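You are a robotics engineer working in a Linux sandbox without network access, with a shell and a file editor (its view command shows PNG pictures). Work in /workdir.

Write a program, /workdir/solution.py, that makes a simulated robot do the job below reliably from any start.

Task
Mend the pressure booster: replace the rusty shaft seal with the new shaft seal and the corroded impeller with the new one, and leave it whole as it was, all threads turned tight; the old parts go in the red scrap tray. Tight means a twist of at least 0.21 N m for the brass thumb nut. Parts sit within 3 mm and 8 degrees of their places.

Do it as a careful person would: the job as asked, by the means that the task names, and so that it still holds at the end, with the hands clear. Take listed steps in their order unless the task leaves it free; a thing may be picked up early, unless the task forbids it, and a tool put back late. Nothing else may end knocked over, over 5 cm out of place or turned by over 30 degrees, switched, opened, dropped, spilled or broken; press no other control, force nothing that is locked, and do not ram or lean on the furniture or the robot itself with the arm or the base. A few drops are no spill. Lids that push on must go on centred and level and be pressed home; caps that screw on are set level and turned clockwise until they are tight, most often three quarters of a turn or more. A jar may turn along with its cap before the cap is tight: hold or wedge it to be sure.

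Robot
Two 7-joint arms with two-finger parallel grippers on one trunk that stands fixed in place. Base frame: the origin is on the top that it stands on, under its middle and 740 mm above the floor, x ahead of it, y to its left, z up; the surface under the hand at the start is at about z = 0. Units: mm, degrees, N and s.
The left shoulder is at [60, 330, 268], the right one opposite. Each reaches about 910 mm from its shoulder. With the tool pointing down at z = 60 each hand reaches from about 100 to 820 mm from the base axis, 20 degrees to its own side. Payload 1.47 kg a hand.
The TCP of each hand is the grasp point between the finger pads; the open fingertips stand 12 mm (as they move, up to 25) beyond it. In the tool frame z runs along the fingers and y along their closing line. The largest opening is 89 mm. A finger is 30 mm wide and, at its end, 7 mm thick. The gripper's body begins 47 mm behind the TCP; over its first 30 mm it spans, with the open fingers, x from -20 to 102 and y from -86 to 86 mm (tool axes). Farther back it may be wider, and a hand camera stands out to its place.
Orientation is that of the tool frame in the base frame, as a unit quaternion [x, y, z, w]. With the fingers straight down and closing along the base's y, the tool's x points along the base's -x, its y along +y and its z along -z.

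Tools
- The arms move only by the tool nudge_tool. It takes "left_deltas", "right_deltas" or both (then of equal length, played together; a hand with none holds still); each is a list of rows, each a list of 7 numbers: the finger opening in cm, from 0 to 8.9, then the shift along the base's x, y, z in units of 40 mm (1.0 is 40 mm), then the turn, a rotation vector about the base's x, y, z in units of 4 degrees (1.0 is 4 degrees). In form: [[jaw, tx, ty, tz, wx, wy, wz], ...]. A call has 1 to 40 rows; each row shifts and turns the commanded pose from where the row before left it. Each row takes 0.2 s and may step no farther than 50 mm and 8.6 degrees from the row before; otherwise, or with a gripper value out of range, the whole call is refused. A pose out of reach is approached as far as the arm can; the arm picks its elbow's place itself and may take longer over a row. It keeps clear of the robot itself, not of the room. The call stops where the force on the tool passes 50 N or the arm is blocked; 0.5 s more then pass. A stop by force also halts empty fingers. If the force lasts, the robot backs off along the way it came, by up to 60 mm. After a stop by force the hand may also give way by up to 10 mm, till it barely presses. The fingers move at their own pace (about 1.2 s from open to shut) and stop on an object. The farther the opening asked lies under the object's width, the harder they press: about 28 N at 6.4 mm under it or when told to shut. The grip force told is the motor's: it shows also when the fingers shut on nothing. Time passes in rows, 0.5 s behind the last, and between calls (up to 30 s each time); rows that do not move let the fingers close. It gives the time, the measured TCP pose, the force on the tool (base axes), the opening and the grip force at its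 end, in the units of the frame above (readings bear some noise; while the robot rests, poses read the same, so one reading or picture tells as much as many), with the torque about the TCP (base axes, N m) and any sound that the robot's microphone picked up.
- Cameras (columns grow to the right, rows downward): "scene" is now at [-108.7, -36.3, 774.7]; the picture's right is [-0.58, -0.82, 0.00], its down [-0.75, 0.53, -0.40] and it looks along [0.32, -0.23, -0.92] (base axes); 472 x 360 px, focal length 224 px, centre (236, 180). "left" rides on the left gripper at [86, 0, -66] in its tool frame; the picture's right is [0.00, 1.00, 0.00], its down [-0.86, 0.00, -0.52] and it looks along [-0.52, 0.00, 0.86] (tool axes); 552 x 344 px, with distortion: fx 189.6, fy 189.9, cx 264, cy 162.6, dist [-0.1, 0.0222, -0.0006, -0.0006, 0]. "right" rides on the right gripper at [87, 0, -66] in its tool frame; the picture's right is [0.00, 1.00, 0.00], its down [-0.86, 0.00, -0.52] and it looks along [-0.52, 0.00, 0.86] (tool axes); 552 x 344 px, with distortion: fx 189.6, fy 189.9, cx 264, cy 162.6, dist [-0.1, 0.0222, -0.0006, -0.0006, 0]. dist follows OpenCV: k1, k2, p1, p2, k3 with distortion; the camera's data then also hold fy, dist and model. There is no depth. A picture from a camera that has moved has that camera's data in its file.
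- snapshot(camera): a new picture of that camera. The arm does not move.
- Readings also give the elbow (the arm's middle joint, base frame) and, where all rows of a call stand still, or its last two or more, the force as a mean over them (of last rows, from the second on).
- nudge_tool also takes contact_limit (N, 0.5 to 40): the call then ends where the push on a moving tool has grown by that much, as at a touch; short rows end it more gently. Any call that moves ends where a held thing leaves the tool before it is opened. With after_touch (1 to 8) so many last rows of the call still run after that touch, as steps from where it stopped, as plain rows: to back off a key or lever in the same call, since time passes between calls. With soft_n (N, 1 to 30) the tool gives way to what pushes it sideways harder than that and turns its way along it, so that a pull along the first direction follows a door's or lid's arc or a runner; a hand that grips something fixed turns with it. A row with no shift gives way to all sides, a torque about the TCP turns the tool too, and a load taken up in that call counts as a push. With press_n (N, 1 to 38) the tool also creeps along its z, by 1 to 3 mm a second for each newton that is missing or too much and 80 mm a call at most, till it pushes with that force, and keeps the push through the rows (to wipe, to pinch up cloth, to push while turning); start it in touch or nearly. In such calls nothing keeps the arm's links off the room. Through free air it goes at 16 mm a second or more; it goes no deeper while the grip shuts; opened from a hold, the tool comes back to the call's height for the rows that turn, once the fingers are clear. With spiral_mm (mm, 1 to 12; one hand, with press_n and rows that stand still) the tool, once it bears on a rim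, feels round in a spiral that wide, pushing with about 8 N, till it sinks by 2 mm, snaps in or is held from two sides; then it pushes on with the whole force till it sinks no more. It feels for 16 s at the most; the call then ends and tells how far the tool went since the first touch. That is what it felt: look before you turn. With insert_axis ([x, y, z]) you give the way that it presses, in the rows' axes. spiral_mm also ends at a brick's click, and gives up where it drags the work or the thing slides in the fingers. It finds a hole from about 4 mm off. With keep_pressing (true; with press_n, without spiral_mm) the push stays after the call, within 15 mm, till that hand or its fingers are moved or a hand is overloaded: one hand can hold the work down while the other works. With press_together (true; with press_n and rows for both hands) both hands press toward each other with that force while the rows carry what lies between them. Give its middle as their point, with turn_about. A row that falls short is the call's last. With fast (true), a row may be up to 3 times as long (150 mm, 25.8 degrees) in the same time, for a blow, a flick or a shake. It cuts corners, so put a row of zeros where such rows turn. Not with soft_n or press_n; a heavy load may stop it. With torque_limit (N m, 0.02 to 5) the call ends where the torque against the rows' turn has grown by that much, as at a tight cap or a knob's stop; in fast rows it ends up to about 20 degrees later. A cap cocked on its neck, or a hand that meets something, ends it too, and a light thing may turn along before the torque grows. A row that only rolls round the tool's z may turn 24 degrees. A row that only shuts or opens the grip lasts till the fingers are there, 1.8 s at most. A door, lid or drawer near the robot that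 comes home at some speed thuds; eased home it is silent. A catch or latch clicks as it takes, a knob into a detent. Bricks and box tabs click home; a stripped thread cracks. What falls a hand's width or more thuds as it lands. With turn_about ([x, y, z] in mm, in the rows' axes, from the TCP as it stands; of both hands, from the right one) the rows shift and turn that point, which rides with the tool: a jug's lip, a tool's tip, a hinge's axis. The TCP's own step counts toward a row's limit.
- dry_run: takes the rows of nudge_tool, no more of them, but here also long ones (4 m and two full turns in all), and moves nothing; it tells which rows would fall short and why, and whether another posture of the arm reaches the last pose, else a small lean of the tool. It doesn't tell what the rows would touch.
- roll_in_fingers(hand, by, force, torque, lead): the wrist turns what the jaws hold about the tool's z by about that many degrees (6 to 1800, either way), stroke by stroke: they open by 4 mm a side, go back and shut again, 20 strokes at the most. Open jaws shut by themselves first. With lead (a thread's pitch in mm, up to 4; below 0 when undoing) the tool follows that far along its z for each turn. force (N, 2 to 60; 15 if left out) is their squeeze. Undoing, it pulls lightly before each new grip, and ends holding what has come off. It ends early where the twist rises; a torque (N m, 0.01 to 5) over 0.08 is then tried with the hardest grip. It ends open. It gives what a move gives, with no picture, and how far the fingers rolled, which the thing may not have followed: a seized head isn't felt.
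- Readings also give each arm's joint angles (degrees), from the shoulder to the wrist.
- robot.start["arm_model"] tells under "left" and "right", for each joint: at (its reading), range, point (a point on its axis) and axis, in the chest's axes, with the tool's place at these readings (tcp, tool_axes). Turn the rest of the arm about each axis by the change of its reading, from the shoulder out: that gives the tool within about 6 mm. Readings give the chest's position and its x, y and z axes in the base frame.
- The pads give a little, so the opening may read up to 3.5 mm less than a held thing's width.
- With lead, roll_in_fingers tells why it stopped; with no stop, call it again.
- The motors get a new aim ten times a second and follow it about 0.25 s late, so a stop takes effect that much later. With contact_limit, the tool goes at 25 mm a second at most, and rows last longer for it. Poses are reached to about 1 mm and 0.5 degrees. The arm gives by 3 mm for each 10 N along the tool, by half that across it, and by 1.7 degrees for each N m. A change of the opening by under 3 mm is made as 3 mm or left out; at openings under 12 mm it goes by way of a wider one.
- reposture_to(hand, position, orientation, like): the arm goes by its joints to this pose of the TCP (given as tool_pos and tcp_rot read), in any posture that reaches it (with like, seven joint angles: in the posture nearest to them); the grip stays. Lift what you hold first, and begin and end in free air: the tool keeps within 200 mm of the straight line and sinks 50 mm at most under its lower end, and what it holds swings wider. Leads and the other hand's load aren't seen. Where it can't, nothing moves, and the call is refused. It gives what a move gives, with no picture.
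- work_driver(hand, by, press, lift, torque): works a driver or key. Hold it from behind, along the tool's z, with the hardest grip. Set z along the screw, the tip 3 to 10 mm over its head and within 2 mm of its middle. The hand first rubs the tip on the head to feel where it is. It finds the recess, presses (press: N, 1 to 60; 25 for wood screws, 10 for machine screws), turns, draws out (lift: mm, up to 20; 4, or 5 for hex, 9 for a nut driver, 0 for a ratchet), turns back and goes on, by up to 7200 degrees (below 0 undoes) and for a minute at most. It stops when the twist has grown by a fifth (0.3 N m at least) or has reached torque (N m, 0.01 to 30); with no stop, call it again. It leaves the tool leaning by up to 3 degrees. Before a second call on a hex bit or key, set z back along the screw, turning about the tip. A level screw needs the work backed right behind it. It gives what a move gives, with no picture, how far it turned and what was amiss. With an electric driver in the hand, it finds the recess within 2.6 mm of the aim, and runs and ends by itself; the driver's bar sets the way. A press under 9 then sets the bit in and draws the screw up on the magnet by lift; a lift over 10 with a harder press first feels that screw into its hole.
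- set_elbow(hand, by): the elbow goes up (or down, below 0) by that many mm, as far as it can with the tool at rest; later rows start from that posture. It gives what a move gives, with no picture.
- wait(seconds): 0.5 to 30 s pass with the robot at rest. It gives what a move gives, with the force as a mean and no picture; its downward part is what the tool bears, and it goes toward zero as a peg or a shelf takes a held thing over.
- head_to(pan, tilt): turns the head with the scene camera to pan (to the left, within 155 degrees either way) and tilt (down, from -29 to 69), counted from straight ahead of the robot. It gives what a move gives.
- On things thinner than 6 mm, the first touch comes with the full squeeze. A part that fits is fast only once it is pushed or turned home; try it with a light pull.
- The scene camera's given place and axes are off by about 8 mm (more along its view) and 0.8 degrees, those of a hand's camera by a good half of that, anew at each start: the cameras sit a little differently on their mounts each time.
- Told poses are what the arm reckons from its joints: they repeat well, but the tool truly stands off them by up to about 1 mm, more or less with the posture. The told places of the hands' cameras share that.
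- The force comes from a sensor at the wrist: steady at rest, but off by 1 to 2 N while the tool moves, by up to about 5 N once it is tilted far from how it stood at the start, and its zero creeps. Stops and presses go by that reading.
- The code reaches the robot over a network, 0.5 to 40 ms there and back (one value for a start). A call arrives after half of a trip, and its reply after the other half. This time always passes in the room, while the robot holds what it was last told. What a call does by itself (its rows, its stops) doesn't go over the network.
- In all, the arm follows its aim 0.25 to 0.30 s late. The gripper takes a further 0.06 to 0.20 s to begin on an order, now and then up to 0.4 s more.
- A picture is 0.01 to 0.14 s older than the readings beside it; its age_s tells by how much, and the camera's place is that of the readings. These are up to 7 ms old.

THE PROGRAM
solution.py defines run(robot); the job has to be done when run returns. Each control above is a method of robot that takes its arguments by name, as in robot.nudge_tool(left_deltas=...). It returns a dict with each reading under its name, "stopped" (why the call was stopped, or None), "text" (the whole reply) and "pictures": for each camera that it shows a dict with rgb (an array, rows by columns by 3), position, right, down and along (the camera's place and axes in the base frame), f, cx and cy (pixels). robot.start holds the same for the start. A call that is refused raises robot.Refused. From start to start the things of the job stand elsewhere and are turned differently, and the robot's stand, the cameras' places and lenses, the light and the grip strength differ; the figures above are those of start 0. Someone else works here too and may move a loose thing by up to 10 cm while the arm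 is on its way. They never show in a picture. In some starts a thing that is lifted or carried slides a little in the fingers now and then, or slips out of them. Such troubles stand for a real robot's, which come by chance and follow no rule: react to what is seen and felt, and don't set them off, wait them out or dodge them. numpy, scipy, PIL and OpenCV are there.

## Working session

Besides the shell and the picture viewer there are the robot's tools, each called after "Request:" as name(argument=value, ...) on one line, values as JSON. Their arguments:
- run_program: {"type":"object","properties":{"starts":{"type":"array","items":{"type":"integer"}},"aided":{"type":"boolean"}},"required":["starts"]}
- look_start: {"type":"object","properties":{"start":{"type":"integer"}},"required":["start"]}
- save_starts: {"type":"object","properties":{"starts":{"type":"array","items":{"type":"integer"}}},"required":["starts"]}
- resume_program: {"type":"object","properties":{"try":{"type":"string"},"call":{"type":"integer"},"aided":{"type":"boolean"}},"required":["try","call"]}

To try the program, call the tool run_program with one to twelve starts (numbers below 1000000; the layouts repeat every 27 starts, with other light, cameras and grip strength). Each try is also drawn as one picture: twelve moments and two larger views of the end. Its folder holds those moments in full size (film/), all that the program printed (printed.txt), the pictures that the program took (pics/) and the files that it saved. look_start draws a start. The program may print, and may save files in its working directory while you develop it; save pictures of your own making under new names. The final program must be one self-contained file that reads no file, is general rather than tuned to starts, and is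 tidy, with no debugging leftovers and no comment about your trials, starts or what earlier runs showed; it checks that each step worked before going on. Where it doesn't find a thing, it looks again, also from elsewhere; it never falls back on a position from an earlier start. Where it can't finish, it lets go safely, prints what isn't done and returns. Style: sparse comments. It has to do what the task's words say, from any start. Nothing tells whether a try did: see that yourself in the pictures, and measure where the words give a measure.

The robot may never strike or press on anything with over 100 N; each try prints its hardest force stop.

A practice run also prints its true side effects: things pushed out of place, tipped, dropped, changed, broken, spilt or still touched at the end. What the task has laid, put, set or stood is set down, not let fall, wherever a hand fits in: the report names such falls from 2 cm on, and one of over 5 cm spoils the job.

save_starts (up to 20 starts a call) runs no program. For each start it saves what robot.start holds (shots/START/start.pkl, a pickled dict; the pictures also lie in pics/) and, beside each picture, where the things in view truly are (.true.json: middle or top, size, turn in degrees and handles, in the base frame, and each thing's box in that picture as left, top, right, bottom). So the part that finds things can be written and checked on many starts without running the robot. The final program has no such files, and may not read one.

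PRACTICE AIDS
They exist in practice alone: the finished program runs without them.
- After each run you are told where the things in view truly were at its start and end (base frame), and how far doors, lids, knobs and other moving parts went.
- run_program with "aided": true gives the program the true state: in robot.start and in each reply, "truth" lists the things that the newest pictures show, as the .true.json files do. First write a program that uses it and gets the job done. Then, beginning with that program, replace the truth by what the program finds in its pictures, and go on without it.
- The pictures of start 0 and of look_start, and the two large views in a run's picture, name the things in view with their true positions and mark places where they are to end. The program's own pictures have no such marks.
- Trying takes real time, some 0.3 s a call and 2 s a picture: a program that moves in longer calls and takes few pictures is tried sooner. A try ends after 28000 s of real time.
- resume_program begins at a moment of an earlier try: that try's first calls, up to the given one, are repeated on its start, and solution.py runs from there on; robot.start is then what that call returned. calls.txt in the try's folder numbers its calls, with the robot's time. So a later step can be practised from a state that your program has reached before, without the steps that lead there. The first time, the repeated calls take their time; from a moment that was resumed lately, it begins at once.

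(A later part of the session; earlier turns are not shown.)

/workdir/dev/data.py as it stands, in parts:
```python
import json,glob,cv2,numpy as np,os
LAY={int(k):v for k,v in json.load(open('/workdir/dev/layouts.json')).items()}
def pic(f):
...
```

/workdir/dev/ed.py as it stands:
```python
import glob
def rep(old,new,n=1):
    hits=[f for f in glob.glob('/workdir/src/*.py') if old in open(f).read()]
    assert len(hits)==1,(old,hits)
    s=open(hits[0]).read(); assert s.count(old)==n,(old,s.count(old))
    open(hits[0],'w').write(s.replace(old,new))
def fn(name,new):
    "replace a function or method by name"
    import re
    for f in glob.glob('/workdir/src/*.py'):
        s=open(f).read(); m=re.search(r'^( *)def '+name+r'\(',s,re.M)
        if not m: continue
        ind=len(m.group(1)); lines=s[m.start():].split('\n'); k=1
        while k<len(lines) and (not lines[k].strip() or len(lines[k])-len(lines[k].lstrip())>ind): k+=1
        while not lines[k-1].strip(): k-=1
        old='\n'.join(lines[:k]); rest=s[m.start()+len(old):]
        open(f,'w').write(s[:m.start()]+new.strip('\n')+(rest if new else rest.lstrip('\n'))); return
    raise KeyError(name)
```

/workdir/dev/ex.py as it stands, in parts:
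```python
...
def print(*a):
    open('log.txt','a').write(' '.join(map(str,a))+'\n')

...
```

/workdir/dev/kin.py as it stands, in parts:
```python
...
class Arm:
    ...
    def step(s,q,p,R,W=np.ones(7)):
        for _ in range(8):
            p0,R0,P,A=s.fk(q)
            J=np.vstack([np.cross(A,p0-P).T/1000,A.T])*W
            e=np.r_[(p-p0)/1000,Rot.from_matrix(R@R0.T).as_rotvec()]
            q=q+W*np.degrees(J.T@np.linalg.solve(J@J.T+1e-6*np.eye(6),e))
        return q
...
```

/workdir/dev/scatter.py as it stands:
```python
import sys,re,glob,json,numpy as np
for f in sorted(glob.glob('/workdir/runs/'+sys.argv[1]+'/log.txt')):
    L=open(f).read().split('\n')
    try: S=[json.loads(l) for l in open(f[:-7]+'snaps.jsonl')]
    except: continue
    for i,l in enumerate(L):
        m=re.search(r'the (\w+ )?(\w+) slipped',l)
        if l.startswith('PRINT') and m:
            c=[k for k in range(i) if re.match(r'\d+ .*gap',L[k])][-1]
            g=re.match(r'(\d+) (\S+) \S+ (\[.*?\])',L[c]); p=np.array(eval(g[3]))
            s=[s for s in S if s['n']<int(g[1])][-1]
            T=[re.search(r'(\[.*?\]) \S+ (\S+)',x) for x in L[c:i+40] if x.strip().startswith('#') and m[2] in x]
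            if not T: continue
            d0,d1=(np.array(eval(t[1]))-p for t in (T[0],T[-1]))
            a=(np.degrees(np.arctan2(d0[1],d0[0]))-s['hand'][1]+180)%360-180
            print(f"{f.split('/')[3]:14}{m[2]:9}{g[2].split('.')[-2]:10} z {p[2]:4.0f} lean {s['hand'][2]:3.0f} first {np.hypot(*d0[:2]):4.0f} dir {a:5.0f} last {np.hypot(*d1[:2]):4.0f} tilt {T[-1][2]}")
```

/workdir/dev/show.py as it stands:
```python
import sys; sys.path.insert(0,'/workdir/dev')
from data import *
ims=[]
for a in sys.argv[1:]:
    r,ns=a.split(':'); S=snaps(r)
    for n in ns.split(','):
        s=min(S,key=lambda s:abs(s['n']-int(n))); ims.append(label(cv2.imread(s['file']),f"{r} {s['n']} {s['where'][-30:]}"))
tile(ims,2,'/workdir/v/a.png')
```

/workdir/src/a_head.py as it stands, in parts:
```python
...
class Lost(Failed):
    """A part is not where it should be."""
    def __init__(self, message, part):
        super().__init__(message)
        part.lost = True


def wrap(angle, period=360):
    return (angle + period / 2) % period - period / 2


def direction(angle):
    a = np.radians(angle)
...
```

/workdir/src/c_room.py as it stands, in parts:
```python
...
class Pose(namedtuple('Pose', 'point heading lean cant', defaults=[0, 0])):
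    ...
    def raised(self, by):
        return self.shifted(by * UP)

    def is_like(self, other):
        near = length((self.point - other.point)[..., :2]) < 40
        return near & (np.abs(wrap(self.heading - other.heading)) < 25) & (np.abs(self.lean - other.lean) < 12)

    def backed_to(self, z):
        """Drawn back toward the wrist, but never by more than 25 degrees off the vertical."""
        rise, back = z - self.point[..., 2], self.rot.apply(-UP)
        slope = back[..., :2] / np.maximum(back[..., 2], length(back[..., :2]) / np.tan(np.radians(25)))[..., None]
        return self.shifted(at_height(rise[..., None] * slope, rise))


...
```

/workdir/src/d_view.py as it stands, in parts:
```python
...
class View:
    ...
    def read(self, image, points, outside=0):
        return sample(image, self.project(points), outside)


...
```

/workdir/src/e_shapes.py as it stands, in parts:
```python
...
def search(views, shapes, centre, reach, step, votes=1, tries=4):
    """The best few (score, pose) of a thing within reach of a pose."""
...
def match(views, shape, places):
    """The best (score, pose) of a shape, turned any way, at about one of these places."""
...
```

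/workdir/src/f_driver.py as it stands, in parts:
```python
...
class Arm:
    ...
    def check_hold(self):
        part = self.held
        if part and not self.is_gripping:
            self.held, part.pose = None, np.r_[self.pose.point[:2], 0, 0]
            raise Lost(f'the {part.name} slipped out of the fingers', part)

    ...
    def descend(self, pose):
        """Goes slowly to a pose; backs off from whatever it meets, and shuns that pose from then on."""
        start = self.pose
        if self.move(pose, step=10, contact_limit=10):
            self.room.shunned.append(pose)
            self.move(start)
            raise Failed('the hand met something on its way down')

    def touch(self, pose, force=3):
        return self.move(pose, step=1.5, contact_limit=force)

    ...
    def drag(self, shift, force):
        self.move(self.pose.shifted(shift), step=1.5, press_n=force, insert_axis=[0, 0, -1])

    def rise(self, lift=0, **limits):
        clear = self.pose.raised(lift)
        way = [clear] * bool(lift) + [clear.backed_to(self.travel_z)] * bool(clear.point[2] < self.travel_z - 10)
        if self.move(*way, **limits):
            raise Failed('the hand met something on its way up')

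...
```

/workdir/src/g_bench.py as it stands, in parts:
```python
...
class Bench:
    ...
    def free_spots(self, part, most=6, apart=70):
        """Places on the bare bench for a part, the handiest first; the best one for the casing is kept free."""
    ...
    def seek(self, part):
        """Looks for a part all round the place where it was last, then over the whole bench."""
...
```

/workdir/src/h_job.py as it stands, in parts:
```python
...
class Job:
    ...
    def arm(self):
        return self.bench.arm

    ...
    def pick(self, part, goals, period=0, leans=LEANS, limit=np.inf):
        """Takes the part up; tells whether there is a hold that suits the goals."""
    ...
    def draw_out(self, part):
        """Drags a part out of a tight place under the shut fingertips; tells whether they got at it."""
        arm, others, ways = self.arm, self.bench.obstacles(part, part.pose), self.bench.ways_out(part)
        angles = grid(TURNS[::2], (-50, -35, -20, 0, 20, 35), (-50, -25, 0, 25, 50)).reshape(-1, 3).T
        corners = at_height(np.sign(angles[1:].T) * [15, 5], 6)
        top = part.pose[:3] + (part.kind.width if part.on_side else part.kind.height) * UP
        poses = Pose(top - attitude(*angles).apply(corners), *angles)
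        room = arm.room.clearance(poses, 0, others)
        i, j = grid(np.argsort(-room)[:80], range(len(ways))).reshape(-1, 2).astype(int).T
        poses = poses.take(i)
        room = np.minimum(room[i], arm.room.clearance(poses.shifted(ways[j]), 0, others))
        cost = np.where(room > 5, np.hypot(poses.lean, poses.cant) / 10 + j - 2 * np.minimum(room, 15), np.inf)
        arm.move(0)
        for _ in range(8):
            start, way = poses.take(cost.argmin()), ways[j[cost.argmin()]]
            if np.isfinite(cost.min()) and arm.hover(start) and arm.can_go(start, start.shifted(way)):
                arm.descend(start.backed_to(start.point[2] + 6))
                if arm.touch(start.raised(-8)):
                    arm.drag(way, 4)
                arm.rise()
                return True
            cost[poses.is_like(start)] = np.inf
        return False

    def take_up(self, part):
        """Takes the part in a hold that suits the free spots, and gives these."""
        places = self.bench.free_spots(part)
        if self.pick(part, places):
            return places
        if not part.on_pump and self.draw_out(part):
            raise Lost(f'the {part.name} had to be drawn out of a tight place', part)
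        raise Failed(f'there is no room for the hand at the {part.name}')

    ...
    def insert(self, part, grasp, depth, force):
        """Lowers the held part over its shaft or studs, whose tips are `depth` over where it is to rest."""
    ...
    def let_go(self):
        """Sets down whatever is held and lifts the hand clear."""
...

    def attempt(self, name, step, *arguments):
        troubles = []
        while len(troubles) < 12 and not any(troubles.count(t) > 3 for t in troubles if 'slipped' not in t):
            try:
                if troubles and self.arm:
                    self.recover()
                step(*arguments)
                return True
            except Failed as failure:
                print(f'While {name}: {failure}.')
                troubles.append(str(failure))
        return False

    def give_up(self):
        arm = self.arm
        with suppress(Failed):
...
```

Request:
run_program(starts=[162,164,165,167,168,169,170,171,172,175,178,186], aided=true)

```text
start 162: the program ran to its end; ended at 1014 s after 421 calls; force stops 0; side effects: none; picture: runs/040_start162/film.png
truly, at the start (base frame, mm): new shaft seal middle [71.0, 56.0, 11.0], turned 44.0 degrees; new impeller middle [201.0, 73.0, 10.0], turned 143.0 degrees; booster casing middle [147.0, -120.0, 152.0], turned -90.0 degrees; brass thumb nut middle [210.0, -120.0, 172.0], turned -90.0 degrees; brass thumb nut middle [120.0, -65.0, 172.0], turned -90.0 degrees; brass thumb nut middle [120.0, -175.0, 172.0], turned -90.0 degrees; pump scrap top [160.0, -513.0, 4.0], turned -91.0 degrees; grey nozzle strip middle [378.0, -620.0, 8.0], turned -76.0 degrees; booster leaflet middle [438.0, 147.0, 133.0], turned -81.0 degrees; blue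 float middle [378.0, -340.0, 21.0], turned -79.0 degrees; red scrap tray middle [160.0, -513.0, 14.0], turned -91.0 degrees
truly, at the end (base frame, mm): new shaft seal middle [148.0, -120.0, 128.0], turned 84.0 degrees; new impeller middle [148.0, -120.0, 149.0], turned 90.0 degrees; booster casing middle [147.0, -119.0, 152.0], turned -90.0 degrees; brass thumb nut middle [210.0, -120.0, 172.0], turned 160.0 degrees; brass thumb nut middle [120.0, -65.0, 172.0], turned 180.0 degrees; brass thumb nut middle [120.0, -175.0, 172.0], turned 170.0 degrees; rusty shaft seal middle [216.0, -514.0, 15.0], turned 144.0 degrees; corroded impeller middle [127.0, -519.0, 14.0], turned 110.0 degrees; pump scrap top [160.0, -513.0, 4.0], turned -91.0 degrees
While taking the casing off: the casing slipped out of the fingers.
The pressure booster is mended.

start 164: the program ran to its end; ended at 1541 s after 612 calls; force stops 0; side effects: none; picture: runs/040_start164/film.png
truly, at the start (base frame, mm): new shaft seal middle [271.0, 332.0, 11.0], turned -15.0 degrees; new impeller middle [152.0, 24.0, 10.0], turned 147.0 degrees; booster casing middle [147.0, 180.0, 152.0], turned -90.0 degrees; brass thumb nut middle [210.0, 180.0, 172.0], turned -90.0 degrees; brass thumb nut middle [120.0, 235.0, 172.0], turned -90.0 degrees; brass thumb nut middle [120.0, 125.0, 172.0], turned -90.0 degrees; pump scrap top [200.0, -203.0, 4.0], turned -101.0 degrees; blue float middle [378.0, -40.0, 21.0], turned -79.0 degrees; booster leaflet middle [455.0, 421.0, 133.0], turned -91.0 degrees; blue nozzle strip middle [478.0, 100.0, 8.0], turned -92.0 degrees
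truly, at the end (base frame, mm): booster casing middle [146.0, 180.0, 152.0], turned -90.0 degrees; brass thumb nut middle [210.0, 180.0, 172.0], turned 17.0 degrees; brass thumb nut middle [120.0, 235.0, 172.0], turned -146.0 degrees; brass thumb nut middle [120.0, 125.0, 172.0], turned 162.0 degrees; rusty shaft seal middle [152.0, -192.0, 15.0], turned 25.0 degrees; corroded impeller middle [230.0, -210.0, 14.0], turned -70.0 degrees; pump scrap top [200.0, -203.0, 4.0], turned -101.0 degrees; booster leaflet middle [455.0, 421.0, 133.0], turned -91.0 degrees
While fitting the new seal: the new seal slipped out of the fingers.
While screwing the nuts on: the nut slipped out of the fingers.
While screwing the nuts on: the nut slipped out of the fingers.
While screwing the nuts on: the fingers did not get the nut.
The pressure booster is mended.

start 165: the program ran to its end; ended at 1099 s after 472 calls; force stops 0; side effects: none; picture: runs/040_start165/film.png
truly, at the start (base frame, mm): new shaft seal middle [259.0, -124.0, 11.0], turned -175.0 degrees; new impeller middle [103.0, -147.0, 10.0], turned 134.0 degrees; booster casing middle [103.0, 170.0, 152.0], turned 90.0 degrees; brass thumb nut middle [40.0, 170.0, 172.0], turned 90.0 degrees; brass thumb nut middle [130.0, 115.0, 172.0], turned 90.0 degrees; brass thumb nut middle [130.0, 225.0, 172.0], turned 90.0 degrees
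truly, at the end (base frame, mm): booster casing middle [102.0, 170.0, 152.0], turned 90.0 degrees; brass thumb nut middle [40.0, 170.0, 172.0], turned -34.0 degrees; brass thumb nut middle [130.0, 115.0, 172.0], turned -13.0 degrees; brass thumb nut middle [130.0, 225.0, 172.0], turned -45.0 degrees; rusty shaft seal middle [55.0, 500.0, 15.0], turned -62.0 degrees
The pressure booster is mended.

start 167: the program ran to its end; ended at 1067 s after 415 calls; force stops 0; side effects: none; picture: runs/040_start167/film.png
truly, at the start (base frame, mm): new shaft seal middle [78.0, 22.0, 11.0], turned 13.0 degrees; new impeller middle [274.0, 341.0, 10.0], turned -9.0 degrees; booster casing middle [147.0, 180.0, 152.0], turned -90.0 degrees; brass thumb nut middle [210.0, 180.0, 172.0], turned -90.0 degrees; brass thumb nut middle [120.0, 235.0, 172.0], turned -90.0 degrees; brass thumb nut middle [120.0, 125.0, 172.0], turned -90.0 degrees; pump scrap top [208.0, -179.0, 4.0], turned -93.0 degrees; booster leaflet middle [466.0, 413.0, 133.0], turned -89.0 degrees; blue float middle [378.0, -40.0, 21.0], turned -79.0 degrees
truly, at the end (base frame, mm): new shaft seal middle [148.0, 180.0, 128.0], turned 45.0 degrees; new impeller middle [254.0, 218.0, 17.0], turned -42.0 degrees; booster casing middle [224.0, 504.0, 40.0], turned 10.0 degrees; brass thumb nut middle [310.0, 174.0, 8.0], turned 167.0 degrees; brass thumb nut middle [184.0, 18.0, 8.0], turned 100.0 degrees; brass thumb nut middle [297.0, 90.0, 8.0], turned -156.0 degrees; rusty shaft seal middle [160.0, -174.0, 15.0], turned -35.0 degrees; corroded impeller middle [242.0, -182.0, 14.0], turned -70.0 degrees; pump scrap top [208.0, -179.0, 4.0], turned -93.0 degrees; booster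 leaflet middle [466.0, 413.0, 133.0], turned -89.0 degrees
While fitting the new impeller: the new impeller slipped out of the fingers.
While fitting the new impeller: the fingers met something at the new impeller.
While fitting the new impeller: the new impeller is not where it was.
While fitting the new impeller: the fingers met something at the new impeller.
While fitting the new impeller: the fingers met something at the new impeller.
While fitting the new impeller: the fingers met something at the new impeller.
Not done: fitting the new impeller and all that follows it.

start 168: the program ran to its end; ended at 946 s after 396 calls; force stops 0; side effects: none; picture: runs/040_start168/film.png
truly, at the start (base frame, mm): new shaft seal middle [121.0, 44.0, 11.0], turned -18.0 degrees; new impeller middle [4.0, 166.0, 10.0], turned 146.0 degrees; booster casing middle [147.0, -120.0, 152.0], turned -90.0 degrees; brass thumb nut middle [210.0, -120.0, 172.0], turned -90.0 degrees; brass thumb nut middle [120.0, -65.0, 172.0], turned -90.0 degrees; brass thumb nut middle [120.0, -175.0, 172.0], turned -90.0 degrees; pump scrap top [176.0, -480.0, 4.0], turned -84.0 degrees; blue float middle [378.0, -340.0, 21.0], turned -79.0 degrees; blue nozzle strip middle [478.0, -200.0, 8.0], turned -92.0 degrees; red scrap tray middle [176.0, -480.0, 14.0], turned -84.0 degrees; booster leaflet middle [328.0, 238.0, 133.0], turned -95.0 degrees
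truly, at the end (base frame, mm): booster casing middle [147.0, -121.0, 152.0], turned -90.0 degrees; brass thumb nut middle [210.0, -120.0, 172.0], turned 163.0 degrees; brass thumb nut middle [120.0, -65.0, 172.0], turned 132.0 degrees; brass thumb nut middle [120.0, -175.0, 172.0], turned 172.0 degrees; rusty shaft seal middle [132.0, -485.0, 15.0], turned 137.0 degrees; corroded impeller middle [213.0, -476.0, 14.0], turned 150.0 degrees; pump scrap top [176.0, -480.0, 4.0], turned -84.0 degrees; booster leaflet middle [328.0, 238.0, 133.0], turned -95.0 degrees
The pressure booster is mended.

start 169: the program ran to its end; ended at 1061 s after 427 calls; force stops 0; side effects: none; picture: runs/040_start169/film.png
truly, at the start (base frame, mm): new shaft seal middle [219.0, -92.0, 11.0], turned -173.0 degrees; new impeller middle [108.0, 12.0, 10.0], turned -1.0 degrees; booster casing middle [97.0, -170.0, 152.0], turned -90.0 degrees; brass thumb nut middle [160.0, -170.0, 172.0], turned -90.0 degrees; brass thumb nut middle [70.0, -115.0, 172.0], turned -90.0 degrees; brass thumb nut middle [70.0, -225.0, 172.0], turned -90.0 degrees; pump scrap top [50.0, -569.0, 4.0], turned -104.0 degrees; booster leaflet middle [377.0, 84.0, 133.0], turned -92.0 degrees; blue nozzle strip middle [428.0, -250.0, 8.0], turned -92.0 degrees; blue float middle [328.0, -390.0, 21.0], turned -79.0 degrees
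truly, at the end (base frame, mm): new shaft seal middle [98.0, -170.0, 128.0], turned -97.0 degrees; booster casing middle [97.0, -171.0, 152.0], turned -90.0 degrees; brass thumb nut middle [160.0, -170.0, 172.0], turned 163.0 degrees; brass thumb nut middle [70.0, -115.0, 172.0], turned 143.0 degrees; brass thumb nut middle [70.0, -225.0, 172.0], turned 96.0 degrees; rusty shaft seal middle [1.0, -557.0, 15.0], turned 125.0 degrees; corroded impeller middle [81.0, -578.0, 14.0], turned 90.0 degrees; pump scrap top [50.0, -569.0, 4.0], turned -104.0 degrees
The pressure booster is mended.

start 170: the program ran to its end; ended at 1063 s after 455 calls; force stops 0; side effects: none; picture: runs/040_start170/film.png
truly, at the start (base frame, mm): new shaft seal middle [275.0, 150.0, 11.0], turned -173.0 degrees; new impeller middle [240.0, 325.0, 10.0], turned -26.0 degrees; booster casing middle [147.0, 80.0, 152.0], turned -90.0 degrees; brass thumb nut middle [210.0, 80.0, 172.0], turned -90.0 degrees; brass thumb nut middle [120.0, 135.0, 172.0], turned -90.0 degrees; brass thumb nut middle [120.0, 25.0, 172.0], turned -90.0 degrees; pump scrap top [178.0, -149.0, 4.0], turned -78.0 degrees; booster leaflet middle [443.0, 337.0, 133.0], turned -95.0 degrees; blue nozzle strip middle [478.0, 0.0, 8.0], turned -92.0 degrees; blue float middle [378.0, -140.0, 21.0], turned -79.0 degrees
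truly, at the end (base frame, mm): booster casing middle [146.0, 80.0, 152.0], turned -90.0 degrees; brass thumb nut middle [210.0, 80.0, 172.0], turned -178.0 degrees; brass thumb nut middle [120.0, 135.0, 172.0], turned -175.0 degrees; brass thumb nut middle [120.0, 25.0, 172.0], turned 160.0 degrees; rusty shaft seal middle [130.0, -158.0, 15.0], turned 45.0 degrees; corroded impeller middle [209.0, -146.0, 14.0], turned -70.0 degrees; pump scrap top [178.0, -149.0, 4.0], turned -78.0 degrees; booster leaflet middle [443.0, 337.0, 133.0], turned -95.0 degrees
While taking the nuts off: the nut slipped out of the fingers.
The pressure booster is mended.

start 171: the program ran to its end; ended at 1682 s after 661 calls; force stops 0; side effects: none; picture: runs/040_start171/film.png
truly, at the start (base frame, mm): new shaft seal middle [111.0, 24.0, 11.0], turned 146.0 degrees; new impeller middle [218.0, 412.0, 10.0], turned 73.0 degrees; booster casing middle [147.0, 180.0, 152.0], turned -90.0 degrees; brass thumb nut middle [210.0, 180.0, 172.0], turned -90.0 degrees; brass thumb nut middle [120.0, 235.0, 172.0], turned -90.0 degrees; brass thumb nut middle [120.0, 125.0, 172.0], turned -90.0 degrees; pump scrap top [220.0, -205.0, 4.0], turned -89.0 degrees; booster leaflet middle [432.0, 448.0, 133.0], turned -74.0 degrees; blue float middle [378.0, -40.0, 21.0], turned -79.0 degrees; blue nozzle strip middle [478.0, 100.0, 8.0], turned -92.0 degrees
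truly, at the end (base frame, mm): booster casing middle [147.0, 180.0, 152.0], turned -90.0 degrees; brass thumb nut middle [210.0, 180.0, 172.0], turned 147.0 degrees; brass thumb nut middle [120.0, 235.0, 172.0], turned 103.0 degrees; brass thumb nut middle [120.0, 125.0, 172.0], turned 161.0 degrees; rusty shaft seal middle [271.0, -206.0, 15.0], turned -35.0 degrees; corroded impeller middle [188.0, -208.0, 14.0], turned -20.0 degrees; pump scrap top [220.0, -205.0, 4.0], turned -89.0 degrees; booster leaflet middle [432.0, 448.0, 133.0], turned -74.0 degrees
While taking the casing off: the casing slipped out of the fingers.
While fitting the new impeller: the new impeller slipped out of the fingers.
While fitting the new impeller: the new impeller slipped out of the fingers.
While fitting the new impeller: the new impeller slipped out of the fingers.
While fitting the new impeller: the new impeller slipped out of the fingers.
While fitting the new impeller: the new impeller slipped out of the fingers.
The pressure booster is mended.

start 172: the program ran to its end; ended at 955 s after 402 calls; force stops 0; side effects: none; picture: runs/040_start172/film.png
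truly, at the start (base frame, mm): new impeller middle [185.0, 225.0, 10.0], turned 136.0 degrees; booster casing middle [147.0, -120.0, 152.0], turned -90.0 degrees; brass thumb nut middle [210.0, -120.0, 172.0], turned -90.0 degrees; brass thumb nut middle [120.0, -65.0, 172.0], turned -90.0 degrees; brass thumb nut middle [120.0, -175.0, 172.0], turned -90.0 degrees; pump scrap top [58.0, -512.0, 4.0], turned -90.0 degrees; booster leaflet middle [415.0, 142.0, 133.0], turned -79.0 degrees; blue nozzle strip middle [478.0, -200.0, 8.0], turned -92.0 degrees; blue float middle [378.0, -340.0, 21.0], turned -79.0 degrees
truly, at the end (base frame, mm): new impeller middle [148.0, -120.0, 149.0], turned -90.0 degrees; booster casing middle [147.0, -121.0, 152.0], turned -90.0 degrees; brass thumb nut middle [210.0, -120.0, 172.0], turned 162.0 degrees; brass thumb nut middle [120.0, -65.0, 172.0], turned 179.0 degrees; brass thumb nut middle [120.0, -175.0, 172.0], turned 168.0 degrees; rusty shaft seal middle [106.0, -515.0, 15.0], turned -73.0 degrees; corroded impeller middle [24.0, -527.0, 14.0], turned 90.0 degrees; pump scrap top [58.0, -512.0, 4.0], turned -90.0 degrees
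The pressure booster is mended.

start 175: the program ran to its end; ended at 912 s after 389 calls; force stops 0; side effects: none; picture: runs/040_start175/film.png
truly, at the start (base frame, mm): new shaft seal middle [265.0, -6.0, 11.0], turned 75.0 degrees; new impeller middle [187.0, 125.0, 10.0], turned -143.0 degrees; booster casing middle [147.0, -120.0, 152.0], turned -90.0 degrees; brass thumb nut middle [210.0, -120.0, 172.0], turned -90.0 degrees; brass thumb nut middle [120.0, -65.0, 172.0], turned -90.0 degrees; brass thumb nut middle [120.0, -175.0, 172.0], turned -90.0 degrees; pump scrap top [50.0, -514.0, 4.0], turned -101.0 degrees; blue float middle [378.0, -340.0, 21.0], turned -79.0 degrees; grey nozzle strip middle [378.0, -620.0, 8.0], turned -76.0 degrees; booster leaflet middle [406.0, 139.0, 133.0], turned -89.0 degrees
truly, at the end (base frame, mm): new shaft seal middle [148.0, -120.0, 128.0], turned 59.0 degrees; new impeller middle [148.0, -120.0, 149.0], turned -90.0 degrees; booster casing middle [147.0, -120.0, 152.0], turned -90.0 degrees; brass thumb nut middle [210.0, -120.0, 172.0], turned 161.0 degrees; brass thumb nut middle [120.0, -65.0, 172.0], turned 160.0 degrees; brass thumb nut middle [120.0, -175.0, 172.0], turned 173.0 degrees; rusty shaft seal middle [5.0, -508.0, 15.0], turned 120.0 degrees; corroded impeller middle [80.0, -524.0, 14.0], turned 100.0 degrees; pump scrap top [50.0, -514.0, 4.0], turned -101.0 degrees
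The pressure booster is mended.

start 178: the program ran to its end; ended at 1040 s after 428 calls; force stops 0; side effects: none; picture: runs/040_start178/film.png
truly, at the start (base frame, mm): new shaft seal middle [73.0, -57.0, 11.0], turned -86.0 degrees; new impeller middle [179.0, 31.0, 10.0], turned -69.0 degrees; booster casing middle [97.0, -170.0, 152.0], turned -90.0 degrees; brass thumb nut middle [160.0, -170.0, 172.0], turned -90.0 degrees; brass thumb nut middle [70.0, -115.0, 172.0], turned -90.0 degrees; brass thumb nut middle [70.0, -225.0, 172.0], turned -90.0 degrees; pump scrap top [-8.0, -553.0, 4.0], turned -82.0 degrees; booster leaflet middle [386.0, 64.0, 133.0], turned -93.0 degrees; blue float middle [328.0, -390.0, 21.0], turned -79.0 degrees
truly, at the end (base frame, mm): new impeller middle [98.0, -170.0, 149.0], turned -90.0 degrees; booster casing middle [97.0, -169.0, 152.0], turned -90.0 degrees; brass thumb nut middle [160.0, -170.0, 172.0], turned 162.0 degrees; brass thumb nut middle [70.0, -115.0, 172.0], turned 144.0 degrees; brass thumb nut middle [70.0, -225.0, 172.0], turned 76.0 degrees; rusty shaft seal middle [39.0, -546.0, 15.0], turned -16.0 degrees; corroded impeller middle [-40.0, -556.0, 14.0], turned 60.0 degrees; pump scrap top [-8.0, -553.0, 4.0], turned -82.0 degrees
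The pressure booster is mended.

start 186: the program ran to its end; ended at 1144 s after 475 calls; force stops 0; side effects: none; picture: runs/040_start186/film.png
truly, at the start (base frame, mm): new shaft seal middle [113.0, -44.0, 11.0], turned 129.0 degrees; new impeller middle [271.0, -312.0, 10.0], turned -12.0 degrees; booster casing middle [153.0, -180.0, 152.0], turned 90.0 degrees; brass thumb nut middle [90.0, -180.0, 172.0], turned 90.0 degrees; brass thumb nut middle [180.0, -235.0, 172.0], turned 90.0 degrees; brass thumb nut middle [180.0, -125.0, 172.0], turned 90.0 degrees; pump scrap top [226.0, 178.0, 4.0], turned 74.0 degrees
truly, at the end (base frame, mm): new impeller middle [152.0, -180.0, 149.0], turned 89.0 degrees; booster casing middle [154.0, -180.0, 152.0], turned 90.0 degrees; brass thumb nut middle [90.0, -180.0, 172.0], turned 175.0 degrees; brass thumb nut middle [180.0, -235.0, 172.0], turned -140.0 degrees; brass thumb nut middle [180.0, -125.0, 172.0], turned -17.0 degrees; rusty shaft seal middle [178.0, 191.0, 15.0], turned 25.0 degrees; corroded impeller middle [257.0, 171.0, 14.0], turned 70.0 degrees; pump scrap top [226.0, 178.0, 4.0], turned 74.0 degrees
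While screwing the nuts on: the fingers did not get the nut.
The pressure booster is mended.
```

```bash
cd /workdir; python3 dev/scatter.py '040*'; ./at 040_start167 1 4 40 130 | grep -E "# new imp|match|PRINT|pick|seek new|grip" | head -24; python3 dev/show.py 040_start167:$(grep "look_closely.look SNAP" runs/040_start167/log.txt | sed -n '1p;3p;10p;12p' | cut -d' ' -f1 | paste -sd,)
```

```text
040_start162  casing   set_down   z  127 lean  -0 first    7 dir   -40 last    7 tilt 0
040_start164  seal     rise       z  176 lean  10 first   83 dir   -57 last   83 tilt 180
040_start164  nut      rise       z  182 lean  -0 first    7 dir   -99 last    7 tilt 180
040_start167  impeller travel     z  256 lean  10 first    9 dir   -97 last    9 tilt 12
040_start170  nut      rise       z  260 lean   0 first    3 dir   -40 last    3 tilt 29
040_start171  casing   set_down   z  178 lean   0 first   17 dir    48 last   17 tilt 0
040_start171  impeller travel     z  256 lean   0 first   75 dir   -90 last   75 tilt 163
040_start171  impeller rise       z  157 lean   0 first   75 dir   146 last   75 tilt 0
040_start171  impeller touch      z   47 lean  18 first    5 dir   179 last    5 tilt 0
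040_start171  impeller rise       z  253 lean  -0 first    3 dir   -12 last    8 tilt 0
040_start171  impeller rise       z  201 lean   0 first    7 dir    -7 last    7 tilt 0
241 fetch.pick 569.0 [278.6 340.1 37.2] F [-0.1 0.1 0.2] Tz 0.01 gap 33.1 N0
242 pick.grip 570.5 [278.6 340.0 37.1] F [0.1 0.1 0.0] Tz 0.01 gap 20.0 N18
243 fetch.pick 571.7 [278.6 340.6 45.5] F [-0.2 -0.1 -1.3] Tz -0.01 gap 20.0 N19
 # new impeller [275 341 18] -9 0
244 pick.rise 573.9 [313.3 334.7 253.2] F [-0.2 0.0 -1.5] Tz 0.00 gap 20.0 N19
 # new impeller [309 335 226] -9 0
 # new impeller [252 220 17] -43 12
PRINT While fitting the new impeller: the new impeller slipped out of the fingers.
 > match 3 180 1.37 [252.5 215.0 0.0 138.0]
 > match 3 180 1.16 [256.5 220.0 0.0 134.0]
 > seek new impeller [252.5 215.0 0.0 138.0] False
270 pick.rise 644.5 [264.7 281.9 369.1] F [0.3 0.1 0.3] Tz -0.01 gap 35.6 N0
271 fetch.pick 645.2 [264.7 281.9 369.2] F [0.4 -0.1 0.1] Tz -0.02 gap 32.9 N0
272 take_up.pick 646.2 [264.7 281.9 369.1] F [0.2 -0.1 0.1] Tz -0.01 gap 32.9 N0
275 pick.descend 660.3 [261.1 226.2 93.0] F [0.2 0.1 0.1] Tz -0.01 gap 32.9 N0
276 take_up.pick.look SNAP
277 pick.settle 661.4 [254.8 219.9 53.5] F [0.1 -0.1 0.1] Tz 0.01 gap 32.9 N0
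278 pick.settle 662.2 [253.5 220.6 53.9] F [0.0 0.1 0.0] Tz 0.01 gap 32.9 N0
279 take_up.pick 663.8 [253.3 218.1 42.6] F [0.5 -0.2 0.4] Tz -0.01 gap 32.9 N0 STOP5 touch; the commanded pose now lies on the ro
 # new impeller [253 218 17] -43 11
PRINT While fitting the new impeller: the fingers met something at the new impeller.
 # new impeller [253 219 17] -43 11
 # new impeller [253 219 17] -43 12
```

```bash
cd /workdir; for k in 2 3 4 5; do ./at 040_start171 $k 4 0 130 | grep -E "# new imp|PRINT|pick|grip|slide|insert"|tail -8; done
```

```text
285 pick.grip 685.9 [186.8 538.2 35.2] F [-0.2 -0.1 1.1] Tz 0.00 gap 20.0 N17
 # new impeller [188 540 10] 148 0
286 fetch.pick 687.1 [187.1 538.5 43.0] F [-0.2 -0.2 -0.9] Tz -0.01 gap 20.0 N17
 # new impeller [188 541 18] 148 0
287 pick.rise 689.2 [187.8 538.3 255.0] F [-0.3 0.2 -0.4] Tz 0.00 gap 20.0 N17
 # new impeller [189 540 230] 148 0
 # new impeller [293 458 12] -31 163
PRINT While fitting the new impeller: the new impeller slipped out of the fingers.
320 take_up.pick 779.6 [288.1 458.9 24.6] F [0.1 0.0 0.1] Tz 0.00 gap 84.0 N0
321 pick.grip 781.5 [288.2 459.1 23.7] F [0.3 0.3 0.4] Tz 0.00 gap 70.5 N17
 # new impeller [290 459 10] -31 180
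322 take_up.pick 782.7 [288.8 459.1 32.6] F [0.6 0.1 -0.8] Tz -0.01 gap 70.5 N16
 # new impeller [290 459 19] -31 180
323 pick.rise 784.1 [289.0 458.6 156.6] F [-0.2 0.2 0.2] Tz -0.01 gap 65.2 N0 STOP5 the held thing left the tool
 # new impeller [309 386 10] 64 0
PRINT While fitting the new impeller: the new impeller slipped out of the fingers.
374 set_down.slide.look SNAP
 > slide new impeller 8.3 -0.0
 # new impeller [197 557 54] 61 3
 # new impeller [189 541 19] 61 3
 # new impeller [188 541 10] 59 0
PRINT While fitting the new impeller: the new impeller slipped out of the fingers.
410 fetch.pick 1030.2 [187.8 539.0 35.1] F [-0.1 -0.1 1.2] Tz 0.00 gap 32.8 N0
411 pick.grip 1032.1 [187.9 539.0 35.3] F [0.2 0.2 1.3] Tz 0.00 gap 20.0 N17
 # new impeller [189 540 10] 58 0
412 fetch.pick 1033.2 [188.1 539.3 43.3] F [-0.1 0.5 -0.4] Tz -0.01 gap 20.0 N17
 # new impeller [189 541 18] 58 0
413 pick.rise 1035.3 [187.7 538.4 253.3] F [0.7 0.1 0.3] Tz 0.00 gap 16.0 N0 heard: thud STOP8 the held thing left the tool
 # new impeller [190 541 21] 59 13
PRINT While fitting the new impeller: the new impeller slipped out of the fingers.
```

View /workdir/v/a.png

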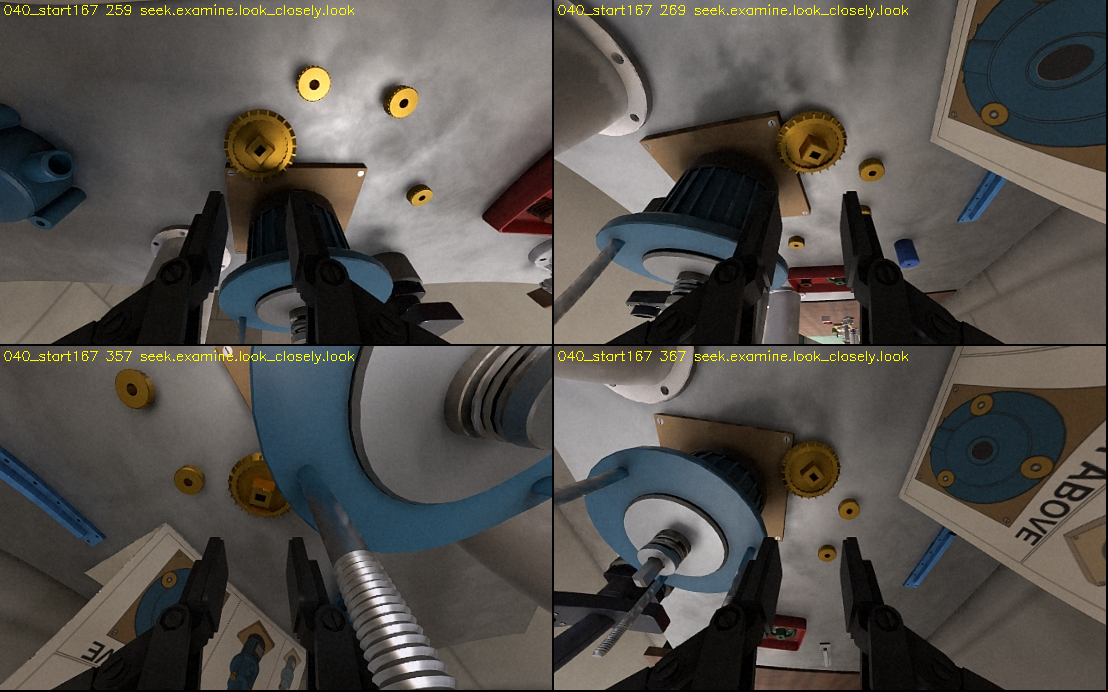

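```bash
cd /workdir; python3 - <<'E'
import glob,re,collections,numpy as np
D=collections.defaultdict(list)
for f in sorted(glob.glob('runs/02[89]*/log.txt')+glob.glob('runs/03[01]*/log.txt')+glob.glob('runs/040*/log.txt')):
    t=open(f).read(); ev=[]
    for m in re.finditer(r'> slide (.*?) (-?[\d.]+) |PRINT.*the (\w+ )?(\w+) slipped',t):
        if m[1]:
            D[m[1].split()[-1]].append(float(m[2]))
            if float(m[2])>2.5: ev.append(f'{m[1].split()[-1][:3]}{float(m[2]):.0f}')
        else: ev.append(m[4][:3].upper())
    if ev and '040' in f: print(f[5:-8],*ev)
for k,v in D.items(): v=np.array(v); print(k,len(v),np.median(v),np.sort(v[v>2.5]).round())
E
python3 - <<'E'
import sys; sys.path.insert(0,'/workdir/dev')
from ed import *
fn('take_up','''
    def take_up(self, part):
        """Takes the part in a hold that suits the free spots, and gives these."""
        places = self.bench.free_spots(part)
        if not self.pick(part, places):
            raise Lost(f'there is no room for the hand at the {part.name}', part)
        return places
''')
rep("""                arm.descend(start.backed_to(start.point[2] + 6))
                if arm.touch(start.raised(-8)):
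                    arm.drag(way, 4)
                arm.rise()
                return True
            cost[poses.is_like(start)] = np.inf
        return False
""","""                arm.descend(start.backed_to(start.point[2] + 20))
                if arm.touch(start) or arm.touch(start.raised(-8)):
                    part.lost = True
                    arm.drag(way, 4)
                return self.bench.seek(part)
            cost[poses.is_like(start)] = np.inf
""")
rep("under the shut fingertips; tells whether they got at it.","under the shut fingertips, if they can get at it.")
fn('recover','''
    def recover(self, stuck):
        self.let_go()
        for part in self.bench.parts:
            if part.lost:
                self.bench.seek(part)
                if stuck and not part.on_pump:
                    self.draw_out(part)
''')
fn('attempt','''
    def attempt(self, name, step, *arguments):
        troubles, repeats = [], 0
        while len(troubles) < 16 and repeats < 4:
            try:
                if troubles and self.arm:
                    self.recover(stuck=repeats > 0)
                step(*arguments)
                return True
            except Failed as failure:
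                print(f'While {name}: {failure}.')
                repeats = 0 if isinstance(failure, Slipped) else troubles.count(str(failure))
                troubles.append(str(failure))
        return False
''')
rep("""        part.lost = True


def wrap""","""        part.lost = True


class Slipped(Lost):
    \"\"\"A part has fallen out of the fingers.\"\"\"


def wrap""")
rep("raise Lost(f'the {part.name} slipped","raise Slipped(f'the {part.name} slipped")
E
./at 040_start164 4 8 0 140 | tail -14; ./at 040_start186 1 4 0 140 | tail -9
```

```text
040_start162 CAS imp4 sea3 imp5
040_start164 SEA sea16 sea9 imp5 NUT NUT nut3
040_start165 cas3 sea8 imp9 cas4
040_start167 IMP
040_start168 sea5 imp4
040_start170 NUT imp11
040_start171 CAS IMP IMP imp8 IMP IMP IMP imp6
040_start172 imp5
040_start175 sea3 imp5
040_start178 sea3 imp4
nut 342 -0.5 [3. 3. 3. 3. 3. 4. 4. 4. 4. 4.]
casing 106 -0.6 [ 3.  3.  3.  3.  3.  4.  4.  5.  5.  6.  6.  7.  9. 15.]
impeller 123 2.3 [ 3.  3.  3.  3.  3.  3.  3.  3.  4.  4.  4.  4.  4.  4.  4.  4.  4.  4.
  4.  4.  4.  4.  4.  4.  4.  4.  4.  5.  5.  5.  5.  5.  5.  5.  5.  5.
  5.  6.  6.  6.  8.  9.  9.  9. 10. 11. 12. 13. 15. 16. 16. 16. 16.]
seal 136 -0.35 [ 3.  3.  3.  3.  3.  3.  3.  3.  4.  5.  5.  5.  6.  6.  6.  8.  9. 11.
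 16.]
531 fetch.pick 1321.2 [131.7 215.4 368.6] F [0.5 -0.2 0.6] Tz -0.01 gap 39.3 N0
532 hover.travel.swing_to 1322.8 [257.2 -9.9 369.5] F [0.8 -0.7 0.7] Tz -0.01 gap 39.3 N0
 > approach nut True (290 0)
534 pick.descend 1334.9 [256.9 -9.2 81.5] F [0.8 -0.2 1.0] Tz -0.02 gap 39.3 N0
535 fetch.pick.look SNAP
 > search 1 130 1.85 [254.8 -8.2 0.0 -1.0] 1.27 [186.0 113.1 0.0 -1.0]
 > see nut True [254.7 -8.6 0.0 -1.0]
536 pick.settle 1335.9 [254.4 -8.9 49.7] F [0.9 -0.2 0.9] Tz -0.02 gap 39.3 N0
 # nut [198 37 8] -170 0
537 pick.settle 1336.6 [255.2 -8.7 48.1] F [0.8 -0.5 0.9] Tz -0.02 gap 39.3 N0
538 fetch.pick 1338.3 [254.4 -8.8 27.3] F [0.9 -0.3 0.8] Tz -0.01 gap 39.3 N0
539 pick.grip 1339.8 [254.3 -8.8 27.2] F [0.8 -0.4 0.8] Tz -0.02 gap 21.2 N0
PRINT While screwing the nuts on: the fingers did not get the nut.
 > search 1 130 1.89 [75.5 106.2 0.0 -1.0] 1.89 [181.2 5.0 0.0 -1.0]
 > see nut True [181.0 5.7 0.0 -1.0]
284 pick.settle 638.7 [181.1 5.9 48.1] F [-1.0 0.6 0.4] Tz -0.01 gap 38.9 N0
 # nut [112 -33 8] 124 0
285 pick.settle 639.4 [180.8 5.8 49.7] F [-1.0 0.9 0.3] Tz -0.02 gap 38.9 N0
 # nut [110 -34 8] 124 0
286 fetch.pick 641.2 [181.3 6.4 25.9] F [-0.8 0.9 0.4] Tz -0.01 gap 38.9 N0
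287 pick.grip 642.5 [181.3 6.3 25.8] F [-0.8 1.0 0.4] Tz -0.01 gap 21.6 N0
PRINT While screwing the nuts on: the fingers did not get the nut.
```

```bash
cd /workdir; cat > dev/twist.py <<'E'
import glob,re,sys,numpy as np
out=[]
for f in sorted(sum((glob.glob(f'/workdir/runs/{g}/log.txt') for g in sys.argv[1:]),[])):
    rows=[]
    for l in open(f):
        if '> reach_stud' in l: stud=np.array(eval(re.search(r'\[.*?\]',l)[0])); lean=l.split(']')[1].split()[1]
        m=re.match(r'\d+ (\S+) \S+ (\[.*?\]) F (\[.*?\]) Tz (\S+) gap (\S+) N(\d+)',l)
        if not m: continue
        if 'tighten' in m[1]: rows.append((np.array(eval(m[2])),np.array(eval(m[3])),float(m[4]),int(m[6])))
        elif rows:
            z=rows[-1]; T=[(t-z[2]-((stud-p)[0]*(F-z[1])[1]-(stud-p)[1]*(F-z[1])[0]),t,n) for p,F,t,n in rows]
            out.append((max(T)[0],max(T)[1],z[2],max(T)[2],lean,len(rows),f.split('/')[3])); rows=[]
out.sort(); print(len(out))
for o in out[:8]+out[len(out)//2:len(out)//2+1]+out[-3:]: print('%.2f %.2f zero %.2f N%d lean %s n%d %s'%o)
E
python3 dev/twist.py '02[89]*' '030*' '040*'; grep -l crack runs/*/log.txt
```

```text
60
0.22 0.21 zero 0.00 N27 lean 0 n17 040_start170
0.24 0.37 zero 0.03 N27 lean 0 n7 030_start161
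0.24 0.09 zero 0.00 N28 lean 0 n8 040_start162
0.29 0.28 zero -0.02 N28 lean 0 n6 040_start186
0.29 0.18 zero -0.01 N28 lean 0 n10 030_start148
0.30 0.36 zero 0.00 N28 lean 0 n7 030_start140
0.30 -0.06 zero 0.06 N28 lean 0 n6 030_start144
0.32 0.34 zero 0.02 N28 lean 0 n7 030_start69
0.57 0.31 zero -0.01 N28 lean 0 n8 030_start149
11.31 -0.03 zero 0.01 N28 lean 10 n11 040_start171
11.96 -0.01 zero 0.01 N28 lean 18 n7 030_start147
13.82 -0.03 zero -0.05 N28 lean 18 n9 040_start169
```

```bash
cd /workdir; sed -i 's/\*(F-z\[1\])\[0\]),t,n)/*(F-z[1])[0])\/1000,t,n)/' dev/twist.py; python3 dev/twist.py '028*' '029*' '030*' '040*'; grep -c tighten runs/028*/log.txt | head -3; grep -E "tighten|press_home" runs/040_start170/log.txt | sed -E 's/attempt.screw_on.//' | cut -c1-150 | tail -24
```

```text
60
0.27 0.31 zero 0.04 N28 lean 0 n5 030_start161
0.28 0.34 zero 0.06 N28 lean 10 n5 030_start144
0.29 0.32 zero 0.03 N28 lean 0 n6 030_start69
0.31 0.32 zero 0.01 N28 lean 18 n7 030_start147
0.31 0.37 zero 0.06 N28 lean 0 n6 030_start144
0.31 0.31 zero 0.00 N28 lean 0 n6 040_start172
0.31 0.32 zero 0.01 N28 lean 0 n6 030_start147
0.31 0.32 zero 0.01 N27 lean 0 n6 030_start157
0.35 0.37 zero 0.02 N28 lean 0 n6 030_start144
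0.43 0.43 zero 0.00 N28 lean 0 n7 030_start149
0.46 0.47 zero 0.01 N28 lean 0 n10 040_start172
0.50 0.49 zero -0.01 N28 lean 0 n8 040_start171
runs/028_start116/log.txt:0
runs/028_start54/log.txt:20
runs/028_start57/log.txt:21
398 tighten.move 922.1 [120.4, 134.9, 190.6] F [-0.8, 1.5, -0.1] Tz 0.00 gap 26.7 N28 q7 55
399 tighten.move 923.2 [120.5, 134.8, 190.7] F [0.2, 0.2, 0.0] Tz -0.11 gap 26.5 N28 q7 53
400 tighten.move 924.4 [120.5, 134.8, 190.7] F [-0.4, 0.8, 0.2] Tz 0.06 gap 25.9 N28 q7 50
401 tighten.move 925.6 [120.6, 134.8, 190.7] F [-0.2, -0.4, 0.5] Tz 0.16 gap 25.9 N28 q7 49
402 tighten.move 926.7 [120.6, 134.7, 190.7] F [-0.6, -0.3, 0.3] Tz 0.23 gap 25.7 N28 q7 47
403 tighten.move 927.9 [120.6, 134.7, 190.7] F [-0.1, 0.7, 0.0] Tz 0.26 gap 25.7 N28 q7 45
404 tighten.move 929.0 [120.7, 134.6, 190.7] F [0.1, -0.5, 0.1] Tz 0.17 gap 25.9 N27 q7 43
405 tighten.move 930.2 [120.6, 134.6, 190.7] F [-0.6, 0.9, 0.1] Tz 0.43 gap 25.9 N28 q7 41
406 tighten.move 931.4 [120.6, 134.6, 190.6] F [0.0, 1.0, 0.0] Tz 0.00 gap 35.9 N0 q7 41
408 press_home.move 933.4 [119.6, 135.2, 221.2] F [-0.3, 0.6, 0.5] Tz 0.01 gap 35.9 N0 q7 -2
409 press_home.move 935.0 [119.6, 135.2, 216.6] F [-0.2, 0.4, 0.2] Tz 0.01 gap 14.0 N0 q7 -2
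410 press_home.touch.move 937.6 [119.8, 135.4, 204.8] F [-0.3, 0.8, 0.5] Tz 0.00 gap 14.0 N0 q7 -2 stopped in row 11 (left hand): the force on the too
411 press_home.rise.move 939.4 [119.6, 135.7, 368.2] F [0.3, 0.9, -0.3] Tz 0.00 gap 14.0 N0 q7 -2
443 tighten.swivel.move 1043.2 [120.1, 24.8, 191.5] F [1.3, -0.5, 0.3] Tz 0.03 gap 25.9 N28 q7 121
444 tighten.move 1046.3 [120.4, 24.6, 191.3] F [1.0, -1.1, 0.1] Tz -0.07 gap 25.9 N28 q7 80 stopped in row 14 (left hand): the torque grew by the amou
445 tighten.move 1047.5 [120.4, 24.6, 191.3] F [0.2, -0.5, -0.1] Tz 0.15 gap 25.7 N28 q7 78
446 tighten.move 1048.7 [120.3, 24.6, 191.2] F [-0.7, 1.7, 1.8] Tz 0.16 gap 25.7 N28 q7 76
447 tighten.move 1049.8 [120.3, 24.5, 191.2] F [-0.9, 1.3, 1.3] Tz 0.24 gap 25.7 N28 q7 74
448 tighten.move 1051.0 [120.4, 24.6, 191.1] F [-0.8, -0.6, 0.1] Tz 0.37 gap 25.9 N28 q7 71
449 tighten.move 1052.2 [120.4, 24.6, 191.1] F [-0.3, 0.2, 0.0] Tz 0.00 gap 35.9 N0 q7 71
451 press_home.move 1054.4 [119.9, 24.9, 221.0] F [-0.2, 0.3, 0.0] Tz -0.01 gap 35.9 N0 q7 -2
452 press_home.move 1055.9 [120.2, 24.4, 217.2] F [-0.5, 0.5, 0.4] Tz 0.01 gap 14.0 N0 q7 -2
453 press_home.touch.move 1058.6 [120.0, 24.4, 204.7] F [-0.3, 0.3, 0.4] Tz 0.00 gap 14.0 N0 q7 -2 stopped in row 11 (left hand): the force on the too
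454 press_home.rise.move 1060.3 [119.8, 24.4, 369.9] F [-0.1, 0.2, 0.3] Tz -0.01 gap 14.0 N0 q7 -2
```

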